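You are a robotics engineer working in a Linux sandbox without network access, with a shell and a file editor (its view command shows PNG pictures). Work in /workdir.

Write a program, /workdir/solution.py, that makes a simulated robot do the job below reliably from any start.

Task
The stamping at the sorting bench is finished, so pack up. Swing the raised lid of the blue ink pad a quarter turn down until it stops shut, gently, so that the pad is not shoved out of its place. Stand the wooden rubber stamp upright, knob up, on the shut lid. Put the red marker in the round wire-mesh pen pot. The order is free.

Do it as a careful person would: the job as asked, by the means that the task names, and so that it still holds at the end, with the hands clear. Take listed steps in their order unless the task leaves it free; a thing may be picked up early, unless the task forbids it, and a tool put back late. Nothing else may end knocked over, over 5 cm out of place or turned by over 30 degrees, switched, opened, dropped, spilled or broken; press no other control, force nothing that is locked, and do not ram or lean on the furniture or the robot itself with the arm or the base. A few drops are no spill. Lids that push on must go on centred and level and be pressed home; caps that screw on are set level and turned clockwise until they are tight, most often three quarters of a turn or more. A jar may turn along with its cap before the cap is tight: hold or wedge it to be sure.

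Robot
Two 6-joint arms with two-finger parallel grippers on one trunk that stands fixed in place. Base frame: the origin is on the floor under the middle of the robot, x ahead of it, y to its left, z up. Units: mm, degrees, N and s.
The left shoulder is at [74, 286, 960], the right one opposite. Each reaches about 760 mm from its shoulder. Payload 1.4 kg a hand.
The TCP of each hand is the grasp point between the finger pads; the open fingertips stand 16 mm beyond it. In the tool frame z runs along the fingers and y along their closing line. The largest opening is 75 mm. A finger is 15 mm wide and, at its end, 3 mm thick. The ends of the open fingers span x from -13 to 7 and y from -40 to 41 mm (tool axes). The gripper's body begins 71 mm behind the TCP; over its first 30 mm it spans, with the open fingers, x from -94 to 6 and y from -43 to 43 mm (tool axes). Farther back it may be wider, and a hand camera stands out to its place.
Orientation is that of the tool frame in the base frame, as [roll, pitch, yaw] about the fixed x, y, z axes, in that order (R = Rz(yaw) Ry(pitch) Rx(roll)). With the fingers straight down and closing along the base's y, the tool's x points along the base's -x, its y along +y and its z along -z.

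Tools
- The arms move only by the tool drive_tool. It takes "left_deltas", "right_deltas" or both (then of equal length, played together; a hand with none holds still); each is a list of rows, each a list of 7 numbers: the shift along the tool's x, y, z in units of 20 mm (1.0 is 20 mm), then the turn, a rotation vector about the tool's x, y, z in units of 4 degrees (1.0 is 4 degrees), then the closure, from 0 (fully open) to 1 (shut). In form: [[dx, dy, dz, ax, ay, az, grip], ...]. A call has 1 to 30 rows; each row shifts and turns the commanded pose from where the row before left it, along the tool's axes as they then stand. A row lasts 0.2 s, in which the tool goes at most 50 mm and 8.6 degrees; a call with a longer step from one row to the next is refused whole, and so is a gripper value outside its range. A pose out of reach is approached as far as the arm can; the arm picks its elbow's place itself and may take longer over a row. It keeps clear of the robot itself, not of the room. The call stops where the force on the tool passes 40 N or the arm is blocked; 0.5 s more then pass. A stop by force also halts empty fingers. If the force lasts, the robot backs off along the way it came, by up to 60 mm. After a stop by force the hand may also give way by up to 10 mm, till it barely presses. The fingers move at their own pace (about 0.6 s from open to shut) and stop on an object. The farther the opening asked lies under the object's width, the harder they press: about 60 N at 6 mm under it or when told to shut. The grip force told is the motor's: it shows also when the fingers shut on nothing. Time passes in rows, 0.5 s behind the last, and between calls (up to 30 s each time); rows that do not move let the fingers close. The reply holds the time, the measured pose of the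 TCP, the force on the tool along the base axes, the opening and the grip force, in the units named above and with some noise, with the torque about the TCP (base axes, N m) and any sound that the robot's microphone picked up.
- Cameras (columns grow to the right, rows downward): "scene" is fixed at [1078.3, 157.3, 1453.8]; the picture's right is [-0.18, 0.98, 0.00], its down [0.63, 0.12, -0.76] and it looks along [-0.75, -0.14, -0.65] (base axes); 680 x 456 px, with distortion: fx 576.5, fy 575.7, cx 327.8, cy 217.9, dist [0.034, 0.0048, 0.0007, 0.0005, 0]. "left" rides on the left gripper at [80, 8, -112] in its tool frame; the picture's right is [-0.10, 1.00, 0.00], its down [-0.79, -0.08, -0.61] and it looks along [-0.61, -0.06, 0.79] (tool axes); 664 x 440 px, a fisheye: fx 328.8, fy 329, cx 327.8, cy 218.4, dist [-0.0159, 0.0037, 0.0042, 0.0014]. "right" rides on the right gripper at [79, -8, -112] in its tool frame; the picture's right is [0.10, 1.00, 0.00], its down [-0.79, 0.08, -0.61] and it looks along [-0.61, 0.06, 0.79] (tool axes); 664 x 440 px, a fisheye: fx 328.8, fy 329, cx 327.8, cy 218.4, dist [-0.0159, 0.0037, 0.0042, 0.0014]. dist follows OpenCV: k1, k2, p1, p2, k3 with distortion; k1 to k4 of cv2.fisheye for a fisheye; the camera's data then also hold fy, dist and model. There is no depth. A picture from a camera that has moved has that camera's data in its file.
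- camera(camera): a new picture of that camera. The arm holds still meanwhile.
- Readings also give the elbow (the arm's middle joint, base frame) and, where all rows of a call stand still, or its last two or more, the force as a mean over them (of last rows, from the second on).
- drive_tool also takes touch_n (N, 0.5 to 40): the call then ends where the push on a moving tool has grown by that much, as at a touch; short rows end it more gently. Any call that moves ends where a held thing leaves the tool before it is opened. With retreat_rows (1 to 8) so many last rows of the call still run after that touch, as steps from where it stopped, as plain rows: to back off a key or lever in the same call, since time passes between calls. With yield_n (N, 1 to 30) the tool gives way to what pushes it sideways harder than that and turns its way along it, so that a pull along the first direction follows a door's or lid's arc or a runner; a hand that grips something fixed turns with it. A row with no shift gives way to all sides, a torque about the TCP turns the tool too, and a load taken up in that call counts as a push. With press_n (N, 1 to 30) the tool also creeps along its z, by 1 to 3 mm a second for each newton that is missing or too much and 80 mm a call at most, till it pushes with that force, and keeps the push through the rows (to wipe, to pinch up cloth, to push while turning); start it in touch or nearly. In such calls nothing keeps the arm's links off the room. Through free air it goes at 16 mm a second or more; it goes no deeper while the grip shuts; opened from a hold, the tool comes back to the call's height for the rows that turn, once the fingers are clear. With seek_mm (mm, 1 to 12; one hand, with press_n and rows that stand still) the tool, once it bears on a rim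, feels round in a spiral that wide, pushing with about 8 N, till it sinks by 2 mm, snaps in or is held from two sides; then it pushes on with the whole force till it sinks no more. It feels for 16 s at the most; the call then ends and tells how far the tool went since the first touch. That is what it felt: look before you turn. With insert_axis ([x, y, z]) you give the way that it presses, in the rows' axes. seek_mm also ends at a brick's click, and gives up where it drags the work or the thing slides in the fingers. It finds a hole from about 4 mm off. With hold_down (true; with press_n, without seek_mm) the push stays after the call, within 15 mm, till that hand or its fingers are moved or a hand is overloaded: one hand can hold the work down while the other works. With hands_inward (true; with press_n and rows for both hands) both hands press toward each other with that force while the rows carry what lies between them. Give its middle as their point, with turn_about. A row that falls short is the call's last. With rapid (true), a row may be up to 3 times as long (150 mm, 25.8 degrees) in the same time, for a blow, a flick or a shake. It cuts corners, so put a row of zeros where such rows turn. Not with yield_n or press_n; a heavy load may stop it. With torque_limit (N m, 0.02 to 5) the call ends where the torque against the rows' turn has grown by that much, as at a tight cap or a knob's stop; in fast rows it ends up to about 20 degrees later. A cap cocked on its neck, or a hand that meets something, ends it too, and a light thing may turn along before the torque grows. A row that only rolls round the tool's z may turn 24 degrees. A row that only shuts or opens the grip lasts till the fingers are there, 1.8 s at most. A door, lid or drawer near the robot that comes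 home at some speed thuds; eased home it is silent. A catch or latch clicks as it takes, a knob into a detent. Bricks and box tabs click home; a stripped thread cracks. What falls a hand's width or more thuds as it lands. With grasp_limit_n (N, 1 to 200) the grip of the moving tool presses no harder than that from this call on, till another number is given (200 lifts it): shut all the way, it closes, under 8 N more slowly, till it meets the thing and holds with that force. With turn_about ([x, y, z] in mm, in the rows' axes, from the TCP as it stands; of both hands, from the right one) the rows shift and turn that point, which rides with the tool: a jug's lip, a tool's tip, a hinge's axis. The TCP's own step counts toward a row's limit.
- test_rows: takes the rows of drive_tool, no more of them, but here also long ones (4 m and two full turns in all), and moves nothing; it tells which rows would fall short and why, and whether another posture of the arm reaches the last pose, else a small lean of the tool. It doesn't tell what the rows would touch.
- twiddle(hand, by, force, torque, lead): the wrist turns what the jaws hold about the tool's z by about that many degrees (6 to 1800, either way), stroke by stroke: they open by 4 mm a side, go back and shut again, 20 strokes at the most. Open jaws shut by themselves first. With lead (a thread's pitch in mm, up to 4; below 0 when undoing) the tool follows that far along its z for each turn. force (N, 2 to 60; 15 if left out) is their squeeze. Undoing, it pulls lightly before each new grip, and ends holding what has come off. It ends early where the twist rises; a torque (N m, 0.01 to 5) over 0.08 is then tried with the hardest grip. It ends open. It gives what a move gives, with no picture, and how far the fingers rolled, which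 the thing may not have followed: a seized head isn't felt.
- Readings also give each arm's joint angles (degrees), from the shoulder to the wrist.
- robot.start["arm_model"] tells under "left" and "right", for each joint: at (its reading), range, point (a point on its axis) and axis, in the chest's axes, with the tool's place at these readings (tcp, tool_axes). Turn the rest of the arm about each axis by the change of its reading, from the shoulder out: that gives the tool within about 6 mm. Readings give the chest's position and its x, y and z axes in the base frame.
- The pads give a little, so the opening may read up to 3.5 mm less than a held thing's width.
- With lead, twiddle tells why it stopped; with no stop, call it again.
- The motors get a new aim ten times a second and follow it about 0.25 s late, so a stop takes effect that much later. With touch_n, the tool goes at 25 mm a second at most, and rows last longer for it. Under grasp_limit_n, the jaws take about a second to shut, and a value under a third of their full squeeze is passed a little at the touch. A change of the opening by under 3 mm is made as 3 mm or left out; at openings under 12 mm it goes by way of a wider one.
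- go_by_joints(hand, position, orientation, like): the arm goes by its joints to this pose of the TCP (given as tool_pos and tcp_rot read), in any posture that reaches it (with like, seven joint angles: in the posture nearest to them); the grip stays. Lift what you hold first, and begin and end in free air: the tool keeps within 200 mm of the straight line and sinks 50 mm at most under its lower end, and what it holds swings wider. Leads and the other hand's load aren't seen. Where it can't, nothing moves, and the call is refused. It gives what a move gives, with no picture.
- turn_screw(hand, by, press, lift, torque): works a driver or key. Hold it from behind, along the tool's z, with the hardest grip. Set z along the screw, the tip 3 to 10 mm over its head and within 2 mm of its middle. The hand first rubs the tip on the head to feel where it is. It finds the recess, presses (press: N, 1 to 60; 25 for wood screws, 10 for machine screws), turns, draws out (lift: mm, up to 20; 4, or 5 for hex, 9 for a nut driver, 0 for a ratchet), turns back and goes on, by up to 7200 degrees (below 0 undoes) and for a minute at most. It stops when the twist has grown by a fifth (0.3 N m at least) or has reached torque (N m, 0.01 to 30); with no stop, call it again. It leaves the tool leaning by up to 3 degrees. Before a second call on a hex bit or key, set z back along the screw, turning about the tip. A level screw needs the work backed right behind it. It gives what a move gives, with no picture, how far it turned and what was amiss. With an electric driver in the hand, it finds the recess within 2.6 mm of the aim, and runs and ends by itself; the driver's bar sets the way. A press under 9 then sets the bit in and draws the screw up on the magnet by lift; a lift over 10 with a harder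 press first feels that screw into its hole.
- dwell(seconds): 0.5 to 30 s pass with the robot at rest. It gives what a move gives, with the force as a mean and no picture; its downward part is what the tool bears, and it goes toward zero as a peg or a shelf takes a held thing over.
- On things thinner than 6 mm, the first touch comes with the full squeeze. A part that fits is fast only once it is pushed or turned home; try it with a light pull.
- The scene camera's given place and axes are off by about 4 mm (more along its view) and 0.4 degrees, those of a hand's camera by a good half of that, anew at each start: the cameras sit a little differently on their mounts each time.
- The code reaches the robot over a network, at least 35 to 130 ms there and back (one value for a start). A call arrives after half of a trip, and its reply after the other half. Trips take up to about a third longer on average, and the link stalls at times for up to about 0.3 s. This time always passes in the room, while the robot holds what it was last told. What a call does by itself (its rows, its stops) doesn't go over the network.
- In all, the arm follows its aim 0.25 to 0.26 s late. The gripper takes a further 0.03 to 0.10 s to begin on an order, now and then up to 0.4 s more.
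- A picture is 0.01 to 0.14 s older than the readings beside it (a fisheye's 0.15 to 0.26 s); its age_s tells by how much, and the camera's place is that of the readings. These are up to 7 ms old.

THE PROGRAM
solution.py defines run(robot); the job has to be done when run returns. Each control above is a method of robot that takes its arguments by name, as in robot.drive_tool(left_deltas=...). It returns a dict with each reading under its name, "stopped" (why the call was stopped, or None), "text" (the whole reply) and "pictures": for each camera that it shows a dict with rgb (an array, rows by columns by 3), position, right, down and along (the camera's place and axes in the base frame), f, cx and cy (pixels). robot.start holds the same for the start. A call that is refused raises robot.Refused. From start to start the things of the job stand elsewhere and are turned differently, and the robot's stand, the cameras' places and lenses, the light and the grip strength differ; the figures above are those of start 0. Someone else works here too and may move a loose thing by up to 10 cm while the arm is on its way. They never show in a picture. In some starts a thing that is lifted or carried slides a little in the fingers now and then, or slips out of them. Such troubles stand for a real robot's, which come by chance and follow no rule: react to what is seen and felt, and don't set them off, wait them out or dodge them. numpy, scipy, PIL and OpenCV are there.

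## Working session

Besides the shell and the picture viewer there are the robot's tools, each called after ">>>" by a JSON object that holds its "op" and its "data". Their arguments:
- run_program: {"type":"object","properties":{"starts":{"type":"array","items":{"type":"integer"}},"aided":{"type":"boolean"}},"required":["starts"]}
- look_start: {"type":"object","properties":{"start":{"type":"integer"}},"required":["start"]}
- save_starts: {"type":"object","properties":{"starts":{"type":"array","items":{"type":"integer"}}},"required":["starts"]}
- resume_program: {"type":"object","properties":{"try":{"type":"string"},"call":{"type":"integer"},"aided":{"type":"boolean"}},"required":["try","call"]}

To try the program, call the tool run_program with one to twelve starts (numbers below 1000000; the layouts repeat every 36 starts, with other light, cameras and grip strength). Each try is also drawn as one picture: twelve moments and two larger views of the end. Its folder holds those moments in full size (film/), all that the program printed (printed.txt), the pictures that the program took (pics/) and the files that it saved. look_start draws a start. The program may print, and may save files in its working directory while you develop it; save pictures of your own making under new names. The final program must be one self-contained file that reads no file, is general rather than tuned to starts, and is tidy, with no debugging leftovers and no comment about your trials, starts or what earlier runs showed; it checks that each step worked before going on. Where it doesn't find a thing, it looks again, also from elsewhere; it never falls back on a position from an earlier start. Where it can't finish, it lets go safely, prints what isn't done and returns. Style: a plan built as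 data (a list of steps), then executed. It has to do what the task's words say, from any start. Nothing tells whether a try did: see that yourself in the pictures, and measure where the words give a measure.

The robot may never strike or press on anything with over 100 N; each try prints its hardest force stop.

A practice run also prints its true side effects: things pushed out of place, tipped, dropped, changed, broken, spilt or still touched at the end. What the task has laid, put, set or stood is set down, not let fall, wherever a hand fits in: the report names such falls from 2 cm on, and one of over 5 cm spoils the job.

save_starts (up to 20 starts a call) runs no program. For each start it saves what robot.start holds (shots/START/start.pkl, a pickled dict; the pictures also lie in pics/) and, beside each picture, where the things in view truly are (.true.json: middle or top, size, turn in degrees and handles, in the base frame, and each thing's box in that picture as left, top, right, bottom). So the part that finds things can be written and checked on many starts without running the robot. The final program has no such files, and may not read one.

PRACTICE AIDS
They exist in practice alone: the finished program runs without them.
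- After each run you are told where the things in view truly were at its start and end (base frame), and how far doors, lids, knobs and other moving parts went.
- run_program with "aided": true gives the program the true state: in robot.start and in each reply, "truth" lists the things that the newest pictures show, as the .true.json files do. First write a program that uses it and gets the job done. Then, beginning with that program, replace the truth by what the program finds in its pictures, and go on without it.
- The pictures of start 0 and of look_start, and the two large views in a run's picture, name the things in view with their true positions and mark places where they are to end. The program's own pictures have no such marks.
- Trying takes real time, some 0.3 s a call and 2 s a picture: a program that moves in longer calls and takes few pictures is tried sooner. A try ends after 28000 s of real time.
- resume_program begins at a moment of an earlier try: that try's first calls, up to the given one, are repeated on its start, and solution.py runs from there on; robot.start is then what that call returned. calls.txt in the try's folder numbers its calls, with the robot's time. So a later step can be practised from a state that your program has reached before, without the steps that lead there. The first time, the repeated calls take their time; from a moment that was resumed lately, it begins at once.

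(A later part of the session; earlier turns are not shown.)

```bash
cd /workdir; ls; wc -l src/*; cat build.sh mk.sh; cat src/a_head.py src/b_shapes.py
```

```text
bench.py
build.sh
bview.py
data.py
dev.py
devlog.py
ed.py
exp1.py
exp2.py
exp3.py
exp4.py
exp5.py
f_job_old.py
gal.py
hist.py
kin0.py
lib.py
mk.sh
pics
runs
sheet.py
shots
show.py
solution.py
src
src_v1
start0
t2.py
t3.py
t4.py
t5.py
t6.py
t7.py
t_col.py
t_col2.py
t_ease.py
t_false.py
t_fing.py
t_fp.py
t_hand.py
t_held.py
t_low.py
t_os.py
t_plan.py
t_plan2.py
t_plan3.py
t_scene.py
v
   92 src/a_head.py
  178 src/b_shapes.py
  266 src/c_view.py
  213 src/d_arm.py
  243 src/e_plan.py
  393 src/f_job.py
 1385 total
#!/bin/bash
cd /workdir; cat src/[a-z]_*.py > ${1:-lib.py}
#!/bin/bash
cd /workdir; ./build.sh; cat lib.py devlog.py $1 > solution.py; python -c "import solution"
"""Pack up the stamping bench: shut the ink pad, stand the stamp on it, put the marker in the pen pot.

Units are mm and degrees, in the robot's base frame unless a name says otherwise.
"""
from collections import namedtuple
from itertools import combinations_with_replacement, product

import cv2
import numpy as np
from scipy.spatial import ConvexHull
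from scipy.spatial.transform import Rotation

BENCH_Z = 720.0
X, Y, Z = np.eye(3)


# ---------------------------------------------------------------- geometry

def unit(v):
    v = np.asarray(v, float)
    return v / np.maximum(np.linalg.norm(v, axis=-1, keepdims=True), 1e-9)


def turn(axis, degrees):
    """Rotation matrix (or a stack of them, for an array of angles) about an axis."""
    x, y, z = unit(axis)
    cross, angle = np.array([[0, -z, y], [z, 0, -x], [-y, x, 0]]), np.radians(degrees)[..., None, None]
    return np.eye(3) + np.sin(angle) * cross + (1 - np.cos(angle)) * (cross @ cross)


def turn_vector(matrix):
    return Rotation.from_matrix(matrix).as_rotvec(degrees=True)


def turn_onto(a, b):
    """The least rotation that takes direction a to direction b."""
    return Rotation.align_vectors([b], [a])[0].as_matrix()


def ramp(value, low, high):
    return np.clip((value - low) / (high - low), 0, 1)


def spaced(low, high, step):
    """Middles of the equal pieces, about a step long, of an interval."""
    count = max(1, round((high - low) / step))
    return low + (np.arange(count) + 0.5) * (high - low) / count


class Pose:
    """A place and a rotation matrix whose columns are the local axes; or arrays of both."""

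    def __init__(self, at, axes=np.eye(3)):
        at, axes = np.asarray(at, float), np.asarray(axes, float)
        shape = np.broadcast_shapes(at.shape[:-1], axes.shape[:-2])
        self.at, self.axes = np.broadcast_to(at, (*shape, 3)), np.broadcast_to(axes, (*shape, 3, 3))

    @staticmethod
    def stack(poses):
        return Pose(np.stack([pose.at for pose in poses]), np.stack([pose.axes for pose in poses]))

    def __getitem__(self, index):
        return Pose(self.at[index], self.axes[index])

    def __matmul__(self, other):
        return Pose((self.axes @ other.at[..., None])[..., 0] + self.at, self.axes @ other.axes)

    def outer(self, points):
        """Local points (one, or a list) in the outer frame."""
        points = np.asarray(points, float)
        return points @ np.swapaxes(self.axes, -1, -2) + (self.at if points.ndim == 1 else self.at[..., None, :])

    def inner(self, points):
        """Outer points in the frame of a single pose."""
        return (np.asarray(points, float) - self.at) @ self.axes

    def inverse(self):
        return Pose(-(self.at[..., None, :] @ self.axes)[..., 0, :], np.swapaxes(self.axes, -1, -2))

    def shifted(self, by):
        return Pose(self.at + by, self.axes)

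    def backed(self, distance):
        return self.shifted(-distance * self.axes[..., 2])

    def toward(self, other, shares):
        """Poses so many shares of the straight way to another."""
        turns = Rotation.from_rotvec(np.outer(shares, turn_vector(other.axes @ self.axes.T)), degrees=True)
        return Pose(self.at + np.outer(shares, other.at - self.at), turns.as_matrix() @ self.axes)


ORIGIN = Pose(np.zeros(3))


# ---------------------------------------------------------------- what the things look like

EDGE_BINS = 12
WOOD, RED, WHITE, GREY, TIN, FELT, LID, HIDDEN, CLOTH = COLOURS = range(EDGE_BINS, EDGE_BINS + 9)

# Outline points with their tangents, and points that should show a colour, in the thing's own frame.
Template = namedtuple("Template", "points tangents spots colours")


class Box:
    def __init__(self, low, high, pose=ORIGIN):
        self.low, self.high, self.pose = np.array(low, float), np.array(high, float), pose

    def outline(self, eye, step):
        points, tangents = [], []
        for axis, corner in product(range(3), product(*zip(self.low, self.high))):
            if corner[axis] == self.low[axis] and self.high[axis] - self.low[axis] > 10:
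                line = np.outer(spaced(0, self.high[axis] - self.low[axis], step), np.eye(3)[axis]) + corner
                points.append(self.pose.outer(line))
                tangents.append(np.tile(self.pose.axes[:, axis], (len(line), 1)))
        return np.vstack(points), np.vstack(tangents)

    def covers(self, eye, points, beyond):
        """Whether the sight line to each point (with beyond: also past it) runs through the box."""
        start = self.pose.inner(eye)
        ray = self.pose.inner(points) - start + 1e-9
        a, b = (self.low + 0.5 - start) / ray, (self.high - 0.5 - start) / ray
        enter, leave = np.minimum(a, b).max(1), np.maximum(a, b).min(1)
        return (enter < leave) & (beyond | (enter < 1))

    def distance(self, points):
        local = self.pose.inner(points)
        return np.linalg.norm(local - np.clip(local, self.low, self.high), axis=-1)


class Ball:
    def __init__(self, middle, radius):
        self.middle, self.radius = np.array(middle, float), radius

    def outline(self, eye, step):
        sight = unit(self.middle - eye)
        spokes = turn(sight, spaced(0, 360, np.degrees(step / self.radius))) @ unit(np.cross(sight, [0.6, 0.7, 0.1]))
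        return self.middle + self.radius * spokes, np.cross(sight, spokes)

    def covers(self, eye, points, beyond):
        ray = unit(points - eye)
        depth = ray @ (self.middle - eye)
        near = np.linalg.norm(eye + depth[:, None] * ray - self.middle, axis=1) < self.radius - 0.5
        return near & (beyond | (depth < np.linalg.norm(points - eye, axis=1)))

    def distance(self, points):
        return np.linalg.norm(points - self.middle, axis=-1) - self.radius


class Post:
    """An upright cylinder."""

    def __init__(self, foot, radius, height):
        self.foot, self.radius, self.height = np.array(foot, float), radius, height

    def distance(self, points):
        x, y, z = np.moveaxis(points - self.foot, -1, 0)
        return np.hypot(np.maximum(np.hypot(x, y) - self.radius, 0), z - np.clip(z, 0, self.height))


def seen_outline(solids, eye, step, silhouette):
    points, tangents = map(np.vstack, zip(*(solid.outline(eye, step) for solid in solids)))
    hidden = np.any([solid.covers(eye, points, silhouette) for solid in solids], axis=0)
    return points[~hidden], tangents[~hidden]


def ring(radius, height, step):
    spokes = turn(Z, spaced(0, 360, np.degrees(step / radius))) @ X
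    return radius * spokes + height * Z, np.cross(Z, spokes)


def painted(*groups):
    spots = np.vstack([np.reshape(points, (-1, 3)) for _, points in groups]).astype(float)
    return spots, np.concatenate([np.full(np.size(points) // 3, colour) for colour, points in groups])


class Pad:
    """The ink pad: origin under its middle, x along the hinge, the hinge at +y."""
    name = "ink pad"
    HALF_LENGTH, HALF_WIDTH, HINGE_Z, TOP = 55.0, 36.0, 8.0, 15.0
    rest, key_spot, key_colour, span = ORIGIN, 8 * Z, TIN, 66.0

    def __init__(self, lid_angle, lid_colour, fair):
        self.lid_angle, self.lid_colour, self.fair = lid_angle, lid_colour, fair
        self.yaws = np.arange(0, 360 if lid_angle else 180, 7.5)
        a, b = self.HALF_LENGTH, self.HALF_WIDTH
        self.lid = Pose(np.array([0, b, self.HINGE_Z]), turn(X, -lid_angle))
        self.solids = [Box([-a, -b, 0], [a, b, self.TOP])] if not lid_angle else [
            Box([-a, -b, 5], [a, b, 7]),
            Box([5.5 - a, 4.5 - b, 8.8], [a - 5.5, b - 4.5, 10]),
            Box([0.5 - a, 0.5 - 2 * b, 0], [a - 0.5, -1, 7.5], self.lid)]

    def template(self, eye, step):
        face = np.array(list(product([-36, -12, 12, 36], [-18, 18], [10.0])))
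        lid = self.lid.outer(face - [0, self.HALF_WIDTH, 5])
        behind = 122 if self.lid_angle > 90 else 50
        around = [*product([-35, 35], [-50, behind], [0]), (-69, 0, 0), (69, 0, 0)]
        hidden = self.solids[-1].covers(eye, face, False)
        faces = [(FELT, face[~hidden]), (HIDDEN, face[hidden]), (self.lid_colour, lid[::2])] if self.lid_angle else [(LID, lid)]
        return Template(*seen_outline(self.solids, eye, 2 * step, False), *painted(*faces, (CLOTH, around)))


class Stamp:
    """The stamp: origin under its foot, z up to the knob, x along the block."""
    name = "rubber stamp"
    KNOB, KNOB_RADIUS = 60.5 * Z, 16.3
    key_spot, key_colour, span = 20 * Z, WOOD, 45.0
    solids = [Box([-30, -15, 3], [30, 15, 16]), Ball(KNOB, KNOB_RADIUS), Ball(47 * Z, 11), Ball(36 * Z, 7), Ball(25 * Z, 8)]
    balls = np.array([[0, 0, 60.5, 17], [0, 0, 36, 12], *product([-22, 0, 22], [-7, 7], [10], [10])], float)

    def __init__(self, rest, fair):
        self.rest, self.fair, self.upright = rest, fair, rest.axes[2, 2] > 0.99
        self.yaws = np.arange(0, 180 if self.upright else 360, 15.0)

    def template(self, eye, step):
        points, tangents = seen_outline(self.solids, eye, step, True)
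        middles = np.where(points[:, 2:] > 30, self.KNOB, 12 * Z)
        away = np.cross(tangents, unit(points - eye))
        around = points + 6 * unit(away * np.sum(away * (points - middles), axis=1, keepdims=True))
        around = around[points[:, 2] < 22]
        wood = [*product([-22, 22], [-8, 8], [16]), *product([-8, 8], [-8, 8], [61]), (0, 0, 40), (0, 0, 20)]
        return Template(points, tangents, *painted((WOOD, wood), (CLOTH, around[::max(1, len(around) // 6)])))


class Marker:
    """The marker: origin at the white end, z along it to the cap's end."""
    name = "red marker"
    LENGTH, RADIUS, BARREL = 164.5, 7.0, (20.0, 118.5)
    rest = Pose(np.array([-LENGTH / 2, 0, RADIUS]), turn(Y, 90))
    key_spot, key_colour, span, yaws, fair = LENGTH / 2 * Z, RED, LENGTH / 2, np.arange(0, 360, 5.0), 0.38
    solids = [Post((0, 0, 0), RADIUS + 1, LENGTH)]
    balls = np.array([[0, 0, z, 8] for z in np.linspace(7, LENGTH - 7, 12)])

    def template(self, eye, step):
        side = unit(np.cross(Z, eye))
        front = np.cross(side, Z) * self.RADIUS

        def along(low, high, offsets, gap):
            return np.array([z * Z + offset * side for z in spaced(low, high, gap) for offset in offsets])

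        sides = along(2, self.LENGTH - 2, (-self.RADIUS, self.RADIUS), 3 * step)
        bands = [z * Z + front + offset * side for z in self.BARREL for offset in (-2, 2)]
        ends = [z * Z + front * np.sign((eye[2] - z) * (1 if z else -1)) * -0.8 for z in (0, self.LENGTH)]
        tangents = [Z] * len(sides) + [side] * (len(bands) + len(ends))
        return Template(np.vstack([sides, bands, ends]), np.array(tangents), *painted(
            (WHITE, along(2, 14, (-2, 2), 6) + front), (RED, along(*self.BARREL, (-4, 4), 17) + 0.8 * front),
            (GREY, along(122, self.LENGTH, (-3, 3), 14) + 0.9 * front), (CLOTH, along(0, self.LENGTH, (-14, 14), 55))))


class Pot:
    """The pen pot: origin under its middle."""
    name = "pen pot"
    RADIUS, HEIGHT = 40.0, 98.0
    rest, key_spot, key_colour, span, yaws, fair = ORIGIN, 2 * Z, GREY, RADIUS, np.zeros(1), 0.32

    def __init__(self, *contents):
        self.solids = [Post((0, 0, 0), self.RADIUS + 1, self.HEIGHT), *contents]

    def template(self, eye, step):
        rim, rim_tangents = ring(self.RADIUS - 1.5, self.HEIGHT - 2, 2 * step)
        across = 2.4 * unit(np.cross(rim_tangents, rim - eye))
        foot, foot_tangents = ring(self.RADIUS, 1.5, step)
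        foot[foot @ eye < self.RADIUS ** 2, 2] = 8
        return Template(np.vstack([rim + across, rim - across, foot]), np.vstack([rim_tangents, rim_tangents, foot_tangents]),
                        *painted((GREY, rim[::max(1, len(rim) // 10)]), (GREY, ring(30, 2, 20)[0]), (CLOTH, ring(52, 0, 32)[0])))


SHUT_PAD, OPEN_PAD, FLAT_PAD, MARKER = Pad(0.0, LID, 0.48), Pad(85.0, TIN, 0.42), Pad(180.0, LID, 0.45), Marker()
POT, FULL_POT = Pot(), Pot(Post(Pot.HEIGHT * Z, 68, 70))
STAMP, STAMP_ON_LID = Stamp(ORIGIN, 0.36), Stamp(Pose(Pad.TOP * Z), 0.36)
STAMP_ON_SIDE, STAMP_ON_END = Stamp(Pose([0, 20, 16], turn(X, 90)), 0.39), Stamp(Pose([-20, 0, 35], turn(Y, 108.5)), 0.43)
```

```bash
cd /workdir; cat src/c_view.py
```

```text
# ---------------------------------------------------------------- finding things in a picture

class Sighting(namedtuple("Sighting", "shape pose score tilt sag", defaults=(1.0, np.eye(3), 0.0))):
    """Where a thing was seen and how well, and how much the hand that saw it was tilted and too low."""

    @property
    def place(self):
        return self.pose.outer(self.shape.key_spot)

    def offset(self, other):
        """How far apart two sightings are; a turn counts as far as it moves the thing's ends."""
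        yaw, period = turn_vector(self.pose.axes @ other.pose.axes.T)[2], 360 if self.shape.yaws[-1] > 180 else 180
        turned = abs((yaw + period / 2) % period - period / 2) * (len(self.shape.yaws) > 1)
        return np.linalg.norm(self.place - other.place) + np.radians(turned) * self.shape.span

    def matches(self, other, within=25):
        return self.shape is other.shape and self.offset(other) < within


def camera_pose(picture):
    axes = np.column_stack([picture["right"], picture["down"], picture["along"]])
    return Pose(picture["position"], Rotation.from_matrix(axes).as_matrix())


def colour_maps(rgb):
    r, g, b = cv2.split(cv2.GaussianBlur(rgb, (0, 0), 0.8))
    warm, light = (r - b) / (r + b + 10), (r + g + b) / 3
    redness = (r - g) / (r + g + 10)
    cloth = abs(warm + 0.42) <= max(0.2, np.percentile(abs(warm + 0.42), 2))
    blueness, glow = warm / np.median(warm[cloth]), np.log2((light + 1) / np.median(light[cloth] + 1))
    tin = ramp(-warm, -0.1, 0.0)
    return [ramp(warm, 0.05, 0.15) * ramp(redness, -0.03, 0.01) * ramp(redness, 0.36, 0.26) * ramp(g - b, 0, 6) * ramp(r, 45, 75),
            ramp(redness, 0.08, 0.2) * ramp(warm, 0.03, 0.14) * ramp((g - b) / (r + 10), 0.2, 0.1),
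            ramp(light, 60, 110) * ramp(abs(warm), 0.25, 0.15),
            ramp(abs(warm), 0.26, 0.14) * ramp(light, 150, 115) * ramp(redness, 0.2, 0.1),
            tin,
            tin * (0.3 + 0.7 * ramp(blueness, 0.75, 0.55) * ramp(glow + 1.5 * blueness, 1.5, 1.2)),
            tin * (0.3 + 0.7 * ramp(blueness, 0.03, 0.15) * ramp(glow + 0.8 * blueness, 0.85, 1.1)),
            np.full_like(light, 0.65),
            ramp(-warm, 0.04, 0.14)]


def edge_maps(rgb, cloth):
    """For each direction, how much each pixel lies on a straight edge, measured against the cloth's own mottle."""
    smooth = cv2.GaussianBlur(np.sqrt(rgb + 10), (0, 0), 0.7)
    gx, gy = cv2.Scharr(smooth, -1, 1, 0), cv2.Scharr(smooth, -1, 0, 1)
    mottle = np.vstack([gx[cloth], gy[cloth]]) if cloth.sum() > 2000 else gx.reshape(-1, 3)
    size = np.linalg.norm(mottle, axis=1)
    mottle = mottle[size <= np.percentile(size, 85)]
    spread = mottle.T @ mottle / len(mottle)
    whiten = np.linalg.inv(np.linalg.cholesky(spread + (0.03 * np.trace(spread) + 1e-6) * np.eye(3))).astype(np.float32)
    gx, gy = gx @ whiten.T, gy @ whiten.T
    v, u = np.mgrid[-6:7, -6:7]
    maps = []
    for angle in np.arange(EDGE_BINS) * np.pi / EDGE_BINS:
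        c, s = float(np.cos(angle)), float(np.sin(angle))
        line = np.exp(-(u * c + v * s) ** 2 / 18 - (v * c - u * s) ** 2 / 0.4).astype(np.float32)
        line /= line.sum()
        across = np.square(cv2.filter2D(gy * c - gx * s, -1, line)) @ np.ones(3, np.float32)
        along = cv2.filter2D(np.square(gx * c + gy * s) @ np.ones(3, np.float32), -1, line)
        maps.append(across / (cv2.dilate(across, np.ones((3, 3))) + 2 * along + 6))
    return maps


class Lens:
    """A camera at a pose, and the parts of its picture in which it can't see the bench."""

    def __init__(self, picture, camera):
        self.picture, self.camera = picture, camera
        self.blind = np.ones(picture["rgb"].shape[:2], bool)
        self.blind[2:-2, 2:-2] = False
        if picture["model"] == "fisheye":
            v, u = np.indices(self.blind.shape)
            self.blind |= np.hypot(u - picture["cx"], v - picture["cy"]) > 1.04 * picture["f"]

    def project(self, points):
        p = self.picture
        x, y, z = np.moveaxis(self.camera.inner(points).astype(np.float32), -1, 0)
        k = [float(value) for value in p["dist"]]
        if p["model"] == "fisheye":
            radius = np.sqrt(x * x + y * y) + 1e-6
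            angle = np.arctan2(radius, z)
            s = angle * angle
            scale = angle * (1 + s * (k[0] + s * (k[1] + s * (k[2] + s * k[3])))) / radius
            x, y = x * scale, y * scale
        else:
            z = np.maximum(z, 1)
            x, y = np.clip(x / z, -2, 2), np.clip(y / z, -2, 2)
            s = x * x + y * y
            scale = 1 + s * (k[0] + s * (k[1] + s * k[4]))
            x, y = (x * scale + 2 * k[2] * x * y + k[3] * (s + 2 * x * x),
                    y * scale + 2 * k[3] * x * y + k[2] * (s + 2 * y * y))
        return p["cx"] + p["f"] * x, p["cy"] + p["fy"] * y

    def pixels(self, points):
        u, v = self.project(points)
        height, width = self.blind.shape
        return np.clip(v + 0.5, 0, height - 1).astype(int), np.clip(u + 0.5, 0, width - 1).astype(int)

    def pixels_per_mm(self, point):
        return self.picture["f"] / np.linalg.norm(point - self.camera.at)

    def sees(self, points):
        return ~self.blind[self.pixels(points)]

    def hull_mask(self, points):
        corners = cv2.convexHull(np.column_stack(self.project(points)).astype(np.int32))
        return cv2.fillConvexPoly(np.zeros(self.blind.shape, np.uint8), corners, 1) > 0

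    def hide_hulls(self, hulls):
        for points in hulls:
            self.blind |= self.hull_mask(points)

    def hide_balls(self, balls):
        mask = np.zeros(self.blind.shape, np.uint8)
        for ball, u, v in zip(balls, *self.project(balls[:, :3])):
            if self.camera.inner(ball[:3])[2] > ball[3]:
                cv2.circle(mask, (int(u), int(v)), int(ball[3] * self.pixels_per_mm(ball[:3])), 1, -1)
        self.blind |= mask > 0


class View(Lens):
    """A picture with the evidence for edges and colours in it."""
    UNSEEN, NO_EVIDENCE = np.array([0.2] * EDGE_BINS + [0.8] * len(COLOURS)), 0.2 * 0.8 ** 2

    def __init__(self, picture):
        super().__init__(picture, camera_pose(picture))
        self.tcp, self.likeliest = None, np.zeros(6)
        rgb = np.asarray(picture["rgb"], np.float32)
        colours = colour_maps(rgb)
        self.maps = np.stack(edge_maps(rgb, colours[-1] > 0.9) + colours)

    def mount(self, arm):
        """Put the camera where the hand is believed to be. Fits will lean back a little toward the plain reading."""
        self.camera, self.tcp = arm.pose @ arm.camera, arm.pose.at
        self.likeliest = 0.35 * np.array([0, 0, 0, *turn_vector(arm.tilt)[:2], -arm.sag])

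    def evidence(self, reach):
        """The maps with each edge spread over so many pixels to either side, and neutral where the camera is blind."""
        maps, reach = self.maps.copy(), round(reach)
        maps[:, self.blind] = self.UNSEEN[:, None]
        for edges in maps[:EDGE_BINS * (reach > 0)]:
            disc = cv2.getStructuringElement(cv2.MORPH_ELLIPSE, (2 * reach + 1,) * 2)
            edges[:] = cv2.GaussianBlur(cv2.dilate(edges, disc), (0, 0), reach / 2)
        return maps

    def share_seen(self, shape, pose):
        return self.sees(pose.outer(shape.template(pose.inner(self.camera.at), 6).points)).mean()

    def area(self, colour, outline):
        """About how many square millimetres of a colour show within an outline."""
        return self.maps[colour][self.hull_mask(outline) & ~self.blind].sum() / self.pixels_per_mm(outline.mean(0)) ** 2

    def scorer(self, shape, pose, step, maps):
        """A function that rates poses near this one: the mean edge evidence, scaled down where colours are amiss."""
        template = shape.template(pose.inner(self.camera.at), step)
        u0, v0 = self.project(pose.outer(template.points))
        u1, v1 = self.project(pose.outer(template.points + template.tangents))
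        bins = np.rint(np.arctan2(v1 - v0, u1 - u0) * EDGE_BINS / np.pi).astype(int) % EDGE_BINS
        weights = np.hypot(u1 - u0, v1 - v0)
        points, layers = np.vstack([template.points, template.spots]), np.concatenate([bins, template.colours])

        def rate(poses):
            values = maps[(layers, *self.pixels(poses.outer(points)))]
            return values[:, :len(bins)] @ weights / weights.sum() * values[:, len(bins):].mean(1) ** 2

        return rate

    def candidates(self, shape, middle, radius, count):
        """The best few distinct (x, y, yaw) on a coarse grid, for the thing at rest."""
        line = np.arange(-radius, radius + 1, 5.0)
        spots = np.stack(np.meshgrid(middle[0] + line, middle[1] + line, [BENCH_Z]), -1).reshape(-1, 3)
        key = self.pixels(spots + shape.rest.outer(shape.key_spot))
        coloured = cv2.dilate(self.maps[shape.key_colour] * ~self.blind, np.ones((5, 5)))[key] > 0.5
        distances = np.hypot(*(spots - middle)[:, :2].T)
        spots = spots[(coloured | (distances < 20)) & (distances <= radius) & within_reach(spots)]
        if not len(spots):
            return []
        scale = self.pixels_per_mm(np.median(spots, axis=0))
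        maps = self.evidence(3 * scale)
        tiles = np.floor(spots[:, :2] * scale / (0.25 * self.picture["f"])) @ [1, 1000]
        scores = np.zeros((len(spots), len(shape.yaws)))
        for tile, (i, yaw) in product(np.unique(tiles), enumerate(shape.yaws)):
            poses = Pose(spots[tiles == tile], turn(Z, yaw)) @ shape.rest
            scores[tiles == tile, i] = self.scorer(shape, Pose(poses.at.mean(0), poses.axes[0]), 12, maps)(poses)
        best = []
        while len(best) < count and scores.max() > 0.05:
            i, j = np.unravel_index(scores.argmax(), scores.shape)
            best.append((*spots[i, :2], shape.yaws[j]))
            alike = np.cos(np.radians(shape.yaws - shape.yaws[j])) > 0.9
            scores[np.ix_(np.linalg.norm(spots - spots[i], axis=1) < 11, alike)] = 0
        return best

    def fit(self, shape, poses_of, spread, doubt, reaches, likeliest=0.0):
        """Climb to the best parameters by the cross-entropy method; doubt is each one's prior deviation.
        The score is 0 for no evidence at all, and 1 for a fair match of the part that is in sight."""
        random = np.random.default_rng(0)
        mean, root = np.zeros(len(spread)), np.diag(spread)
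        for maps in reaches:
            rate = self.scorer(shape, poses_of(mean[None])[0], 3.5, maps)
            for _ in range(6):
                tries = mean + random.normal(size=(90, len(mean))) @ root
                unlikely = 0.006 * np.square((tries - likeliest) / doubt).sum(1)
                elite = tries[np.argsort(rate(poses_of(tries)) - unlikely)[-14:]]
                root = np.linalg.cholesky(0.5 * root.T @ root + 0.5 * (elite - mean).T @ (elite - mean) / len(elite)).T
                mean = elite.mean(0)
        poses = poses_of(mean[None])
        share = max(self.share_seen(shape, poses[0]), 0.65)
        return mean, float(rate(poses)[0] - self.NO_EVIDENCE) / (shape.fair - self.NO_EVIDENCE) / share

    def refine(self, shape, x, y, yaw, reaches):
        """Fit the thing at rest. A hand's camera is not quite where it is read, so its tilt and height are fitted too."""
        eye, pivot = self.camera.at, shape.rest.outer(shape.key_spot)[2] * Z
        tcp, loose = (eye, 0.05) if self.tcp is None else (self.tcp, 1.0)

        def frames(p):
            tilt = Rotation.from_rotvec(p[:, 3:5] @ [X, Y], degrees=True).as_matrix()
            up, sight = tilt[:, :, 2], np.array([x, y, BENCH_Z]) + pivot + p[:, :2] @ [X, Y] - eye
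            depth = (up @ (tcp - eye) - (tcp[2] - BENCH_Z - pivot[2] - p[:, 5])) / np.sum(up * sight, axis=1)
            return tilt, Pose(eye + depth[:, None] * sight - tilt @ pivot, tilt @ turn(Z, yaw + p[:, 2])) @ shape.rest

        best, score = self.fit(shape, lambda p: frames(p)[1], [3, 3, 4, 2 * loose, 2 * loose, 3 * loose],
                               [99, 99, 99, 3 * loose, 3 * loose, 5 * loose], reaches, self.likeliest)
        tilt, pose = (item[0] for item in frames(best[None]))
        return Sighting(shape, Pose(tcp + (pose.at - tcp) @ tilt - best[5] * Z, tilt.T @ pose.axes), score, tilt.T, best[5])

    def find(self, shape, middle, radius, *guesses):
        """Sightings of the thing within a radius of a place, the best first."""
        candidates = [*guesses, *self.candidates(shape, np.array(middle, float), radius, 6 if radius < 200 else 9)]
        if not candidates:
            return []
        scale = self.pixels_per_mm(np.array([*candidates[0][:2], BENCH_Z]))
        reaches = [self.evidence(mm * scale) for mm in (2.5, 1.0, 0)]
        return sorted((self.refine(shape, *candidate, reaches) for candidate in candidates), key=lambda found: -found.score)

    def find_any(self, shapes, middle, radius):
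        return sorted((found for shape in shapes for found in self.find(shape, middle, radius)), key=lambda found: -found.score)

    def find_again(self, old, shapes):
        """The best sighting near an earlier one, or None. It takes less to believe that the thing has stayed."""
        guess = (*old.place[:2], turn_vector(old.pose.axes @ old.shape.rest.axes.T)[2])
        found = [new for shape in shapes for new in self.find(shape, old.place, 130, *[guess] * (shape is old.shape))]
        found = [(new.score + 0.3 * new.matches(old), new) for new in found if new.score > (0.35 if new.matches(old) else 1)]
        return max(found, key=lambda rated: rated[0], default=(0, None))[1]

    def find_held(self, shape, hand, grasped):
        """The pose in the hand of a thing that may have slid or swung between the fingers since it was grasped."""
        reaches = [self.evidence(reach) for reach in (9, 3, 0)]
        for maps in reaches:
            maps[CLOTH] = 1
        doubt = np.array([4, 2, 5, 2, 10, 2])

        def slid(p):
            return Pose(p[:, :3], Rotation.from_rotvec(p[:, 3:], degrees=True).as_matrix()) @ grasped

        unmoved = self.fit(shape, lambda p: hand @ slid(p), np.ones(6), np.full(6, 2), reaches[1:])[1]
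        fits = [self.fit(shape, lambda p: hand @ slid(p), doubt * boldness, doubt, reaches) for boldness in (0.5, 1, 2)]
        score, best = max(((score - 0.04 * np.square(p / doubt).sum(), p) for p, score in fits), key=lambda fit: fit[0])
        return slid(best[None])[0] if score > max(unmoved + 0.25, 0.9) else grasped


def within_reach(points):
    sideways = abs(points[..., 1]) - 300
    return (np.hypot(points[..., 0] - 60, sideways) < 760) & (points[..., 0] > -50)
```

```bash
cd /workdir; cat src/d_arm.py
```

```text
# ---------------------------------------------------------------- the arms

OPEN = 75.0
FINGERTIP = np.array([[7, 0, 16], [-8, 0, 16]], float)
# Balls (x, y, z, radius) in the tool frame. A finger's y counts from its inner face; its first few are its tip.
FINGER_BALLS = np.array([[2, 2, 11, 5], [-4, 2, 10, 5], [-3, 3, 0, 9], [-8, 4, -15, 14], [-7, 8, -34, 15], [-28, 6, -36, 13],
                         [-8, 11, -57, 17], [-36, 10, -56, 15], [-60, 9, -58, 14], [-83, 9, -60, 13]], float)
TIP_BALLS = 4
HAND_BALLS = np.array([*product([-18, -44, -70], [-24, 24], [-86], [24]), [-44, 0, -120, 32], [-44, 0, -166, 34],
                       [10, 0, -123, 10], [35, 0, -123, 10], [60, 0, -123, 12], [89, 0, -123, 24]], float)
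FINGER_HULL = np.array([[9, -1, 18], [9, 5, 18], [-10, -1, 16], [8, 23, -55], [8, 25, -65], [8, -1, -65], [-60, -1, -65]], float)
PALM_HULL = np.array(list(product([2, -94], [-46, 0, 46], [-69, -101])), float)
TRUNK = [Box([-70, -430, 803], [168, 430, 872]), Post((0, 0, 0), 75, 810), Post((0, 0, 860), 40, 700),
         Post((60, 300, 860), 48, 130), Post((60, -300, 860), 48, 130)]


class Setback(Exception):
    """A step didn't go as planned; it may be tried again."""


def hand_axes(heading, pitch, roll=0.0):
    """Fingers down, leaning by pitch toward the heading; with no roll they close along a level line."""
    return turn(Z, heading) @ turn(Y, -np.asarray(pitch, float)) @ np.diag([-1.0, 1, -1]) @ turn(Z, roll)


def both_fingers(points, opening):
    mirrored = [points.copy(), points.copy()]
    for copy, side in zip(mirrored, (1, -1)):
        copy[:, 1] = side * (copy[:, 1] + opening / 2)
    return mirrored


def carried(poses, balls):
    middles = poses.outer(balls[:, :3])
    return np.concatenate([middles, np.broadcast_to(balls[:, 3:], (*middles.shape[:-1], 1))], axis=-1)


class Load(namedtuple("Load", "origin grasped pose")):
    """A thing in the hand: where it lay, its pose in the hand when it was grasped, and now."""

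    @property
    def shape(self):
        return self.origin.shape

    @property
    def balls(self):
        return carried(self.pose, self.shape.balls)


class Linkage:
    """An arm's kinematics: a yaw, three parallel pitch joints, then the wrist's yaw and roll."""
    JOINTS = [0, 1, 3, 4, 5, 6]
    SQUARE = np.array([0, 0, 90, 0, 90, 0.0])

    def __init__(self, start, side):
        model = start["arm_model"][side]
        chest = Pose(start["chest position"], np.transpose(start["chest axes"]))
        self.zero, self.range = np.array(model["at"])[self.JOINTS], np.array(model["range"])[self.JOINTS]
        self.points = chest.outer(np.array(model["point"])[self.JOINTS])
        self.axes = np.array(model["axis"])[self.JOINTS] @ chest.axes.T
        self.tool = chest @ Pose(model["tcp"], Rotation.from_matrix(np.transpose(model["tool_axes"])).as_matrix())
        self.tool, self.points, self.axes = self.forward(self.SQUARE)
        self.zero = self.SQUARE
        self.wrist = np.array([*self.points[4, :2], self.points[5, 2]])

    def forward(self, angles):
        """The tool's pose, and each joint's point and axis."""
        moved, points, axes = ORIGIN, [], []
        for point, axis, angle in zip(self.points, self.axes, np.moveaxis(angles - self.zero, -1, 0)):
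            rotation = turn(axis, angle)
            moved = moved @ Pose(point - rotation @ point, rotation)
            points.append(moved.outer(point))
            axes.append(moved.axes @ axis)
        return moved @ self.tool, np.stack(points, -2), np.stack(axes, -2)

    def inverse(self, poses):
        """Joint angles for tool poses, and by how many degrees they stay inside their ranges."""
        moved = poses @ self.tool.inverse()
        x, y, z = np.moveaxis(moved.outer(self.wrist) - self.points[0], -1, 0)
        yaw = np.degrees(np.arctan2(y, x))
        m = turn(Z, -yaw) @ moved.axes
        pitch = np.arctan2(-m[..., 2, 0], m[..., 0, 0])
        swing, roll = np.arcsin(np.clip(m[..., 1, 0], -1, 1)), np.arctan2(-m[..., 1, 2], m[..., 1, 1])
        shoulder, upper, fore, hand = np.diff([*self.points[:4], self.wrist], axis=0) @ [1, 0, 1j]
        span = np.hypot(x, y) + 1j * z - shoulder - hand * np.exp(-1j * pitch)
        cosine = (abs(span) ** 2 + abs(upper) ** 2 - abs(fore) ** 2) / (2 * abs(span) * abs(upper))
        elbow = abs(upper) * span / abs(span) * np.exp(1j * np.arccos(np.clip(cosine, -1, 1)))
        first, second = np.angle(upper / elbow), np.angle(fore / (span - elbow))
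        turns = np.degrees(np.stack([np.radians(yaw), first, second - first, pitch - second, swing, roll], -1))
        angles = self.zero + turns * np.sign(np.sum(self.axes * [Z, Y, Y, Y, Z, X], axis=1))
        slack = np.minimum(angles - self.range[:, 0], self.range[:, 1] - angles).min(-1)
        stretch_left = abs(upper) + abs(fore) - abs(span)
        return angles, np.where(abs(cosine) < 1, np.minimum(slack, 0.7 * (stretch_left - 8)), -90)

    def balls(self, angles, opening):
        """Balls that hold the hand (fingertips first, camera last) and balls that hold the arm behind it."""
        tool, points, axes = self.forward(angles)
        fingers = np.stack(both_fingers(FINGER_BALLS, opening), axis=1).reshape(-1, 4)
        motor = points[..., 4, :] + 25 * axes[..., 4, :] * np.sign(self.axes[4, 2])
        links = [points[..., i, :] * (1 - share) + points[..., i + 1, :] * share for i in (1, 2) for share in (0.2, 0.4, 0.6, 0.8, 1)]
        middles = np.stack([*links, motor], -2)
        return carried(tool, np.vstack([fingers, HAND_BALLS])), np.insert(middles, 3, 42.0, axis=-1)


class Arm:
    """One arm: where it is read to be, where it is told to be, and what it holds."""

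    def __init__(self, robot, side):
        self.robot, self.side, self.linkage = robot, side, Linkage(robot.start, side)
        self.base, self.picture = self.linkage.points[0], robot.start["pictures"][side]
        self.tilt, self.sag, self.opening, self.load = np.eye(3), 0.0, OPEN, None
        self.read(robot.start)
        self.aim = self.reading
        self.camera = self.reading.inverse() @ camera_pose(self.picture)
        outward = 50 * np.sign(self.base[1])
        self.home = Pose([*(self.base + 270 * turn(Z, outward) @ X)[:2], 1020], hand_axes(outward, 15))

    def read(self, reply):
        axes = Rotation.from_euler("xyz", reply[f"{self.side}_tcp_rot"], degrees=True).as_matrix()
        self.reading = Pose(reply[f"{self.side}_tool_pos"], axes)
        self.angles = np.array(reply[f"{self.side}_joint angles"])[Linkage.JOINTS]
        self.width = reply[f"{self.side}_gripper_width"]

    @property
    def pose(self):
        """The reading, set right by the tilt and sag that the hand's camera has shown."""
        return Pose(self.reading.at - self.sag * Z, self.tilt @ self.reading.axes)

    def as_read(self, poses):
        return Pose(poses.at + self.sag * Z, self.tilt.T @ poses.axes)

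    def learn(self, sighting):
        self.tilt, self.sag = sighting.tilt @ self.tilt, self.sag + sighting.sag

    def balls(self):
        balls = self.linkage.balls(self.angles, self.width)
        return np.vstack([*balls, carried(self.pose, self.load.balls)] if self.load else balls)

    def lens(self, opening, load=None):
        """The hand's camera in the tool frame, blind where the fingers and a load are in its way."""
        lens = Lens(self.picture, self.camera)
        lens.hide_hulls([*both_fingers(FINGER_HULL, opening), PALM_HULL])
        if load:
            lens.hide_balls(load.balls + [0, 0, 0, 2])
        return lens

    def drive(self, aims, openings=None):
        """One row for each aim."""
        openings = np.broadcast_to(self.opening if openings is None else openings, len(aims.at))
        for first in range(0, len(openings), 30):
            batch = range(first, min(first + 30, len(openings)))
            steps = [(aims[i - 1] if i else self.aim).inverse() @ aims[i] for i in batch]
            rows = [[*step.at / 20, *turn_vector(step.axes) / 4, 1 - openings[i] / OPEN] for i, step in zip(batch, steps)]
            reply = self.robot.drive_tool(**{f"{self.side}_deltas": np.array(rows).tolist()})
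            self.read(reply)
            self.aim, self.opening = aims[batch[-1]], float(openings[batch[-1]])
            trouble = reply["stopped"]
            if self.load and self.width < 5:
                trouble, self.load = f"the {self.load.shape.name} slipped out", None
            elif np.linalg.norm(self.reading.at - self.aim.at) > 45:
                trouble = trouble or "it lags far behind"
            if trouble:
                self.aim = self.reading
                raise Setback(f"the {self.side} arm stopped short: {trouble}")

    def follow(self, path, speed, opening=None):
        """Take the aim along a fine path, at most speed mm a row, easing in and out."""
        steps = path[:-1].inverse() @ path[1:]
        sizes = np.maximum(np.linalg.norm(steps.at, axis=1) / speed, np.linalg.norm(turn_vector(steps.axes), axis=1) / 5)
        clock = np.concatenate([[0], np.cumsum(sizes + 1e-6)])
        count = int(np.ceil(1.3 * clock[-1]))
        time = np.arange(1, count + 1) / count
        marks = np.interp(clock[-1] * (time - 0.3 * np.sin(2 * np.pi * time) / (2 * np.pi)), clock, np.arange(len(clock)))
        before = np.minimum(marks.astype(int), len(sizes) - 1)
        aims = Pose.stack([path[i].toward(path[i + 1], [mark - i])[0] for i, mark in zip(before, marks)])
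        self.drive(aims, opening)

    def aim_for(self, poses):
        """The aims that bring the hand to poses near by, given how it trails its aim now."""
        return Pose(poses.at + self.aim.at - self.pose.at, poses.axes @ self.pose.axes.T @ self.aim.axes)

    def line(self, target, speed=15, opening=None):
        self.follow(Pose.stack([self.aim, self.aim_for(target)]), speed, opening)

    def settle(self, target, within):
        """Go to a pose near by, and make up for the joints' friction until the reading is there."""
        for _ in range(6):
            self.line(target)
            if np.linalg.norm(self.pose.at - target.at) < within or np.linalg.norm(self.reading.at - self.aim.at) > 27:
                break

    def lower(self, touch, beyond):
        """Go down in short steps to where the hand or its load should touch, and at most so far beyond.
        Where the hand stops following its aim, take the pressure off and tell how much higher than foreseen that is."""
        free = 0.0
        while (height := self.pose.at[2] - touch.at[2]) > -beyond:
            step = np.clip(height / 3, 3, 8)
            aside = np.clip(0.5 * (touch.at - self.pose.at), -step / 2, step / 2) * [1, 1, 0] * (height > 3)
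            self.line(self.pose.shifted(aside - step * Z), 8)
            trail = self.reading.at[2] - self.aim.at[2]
            if height - (self.pose.at[2] - touch.at[2]) > 0.6 * step:
                free = trail
            elif trail > max(free + 6, 14):
                height = self.pose.at[2] - touch.at[2]
                self.line(self.pose.shifted((trail - 3) * Z), 8)
                return height
        return -np.inf

    def grip(self, opening, rows=1):
        """Move the fingers over so many rows, and give them time to get there."""
        self.drive(Pose.stack([self.aim] * (rows + 1)), [*np.linspace(self.opening, opening, rows + 1)[1:], opening])
```

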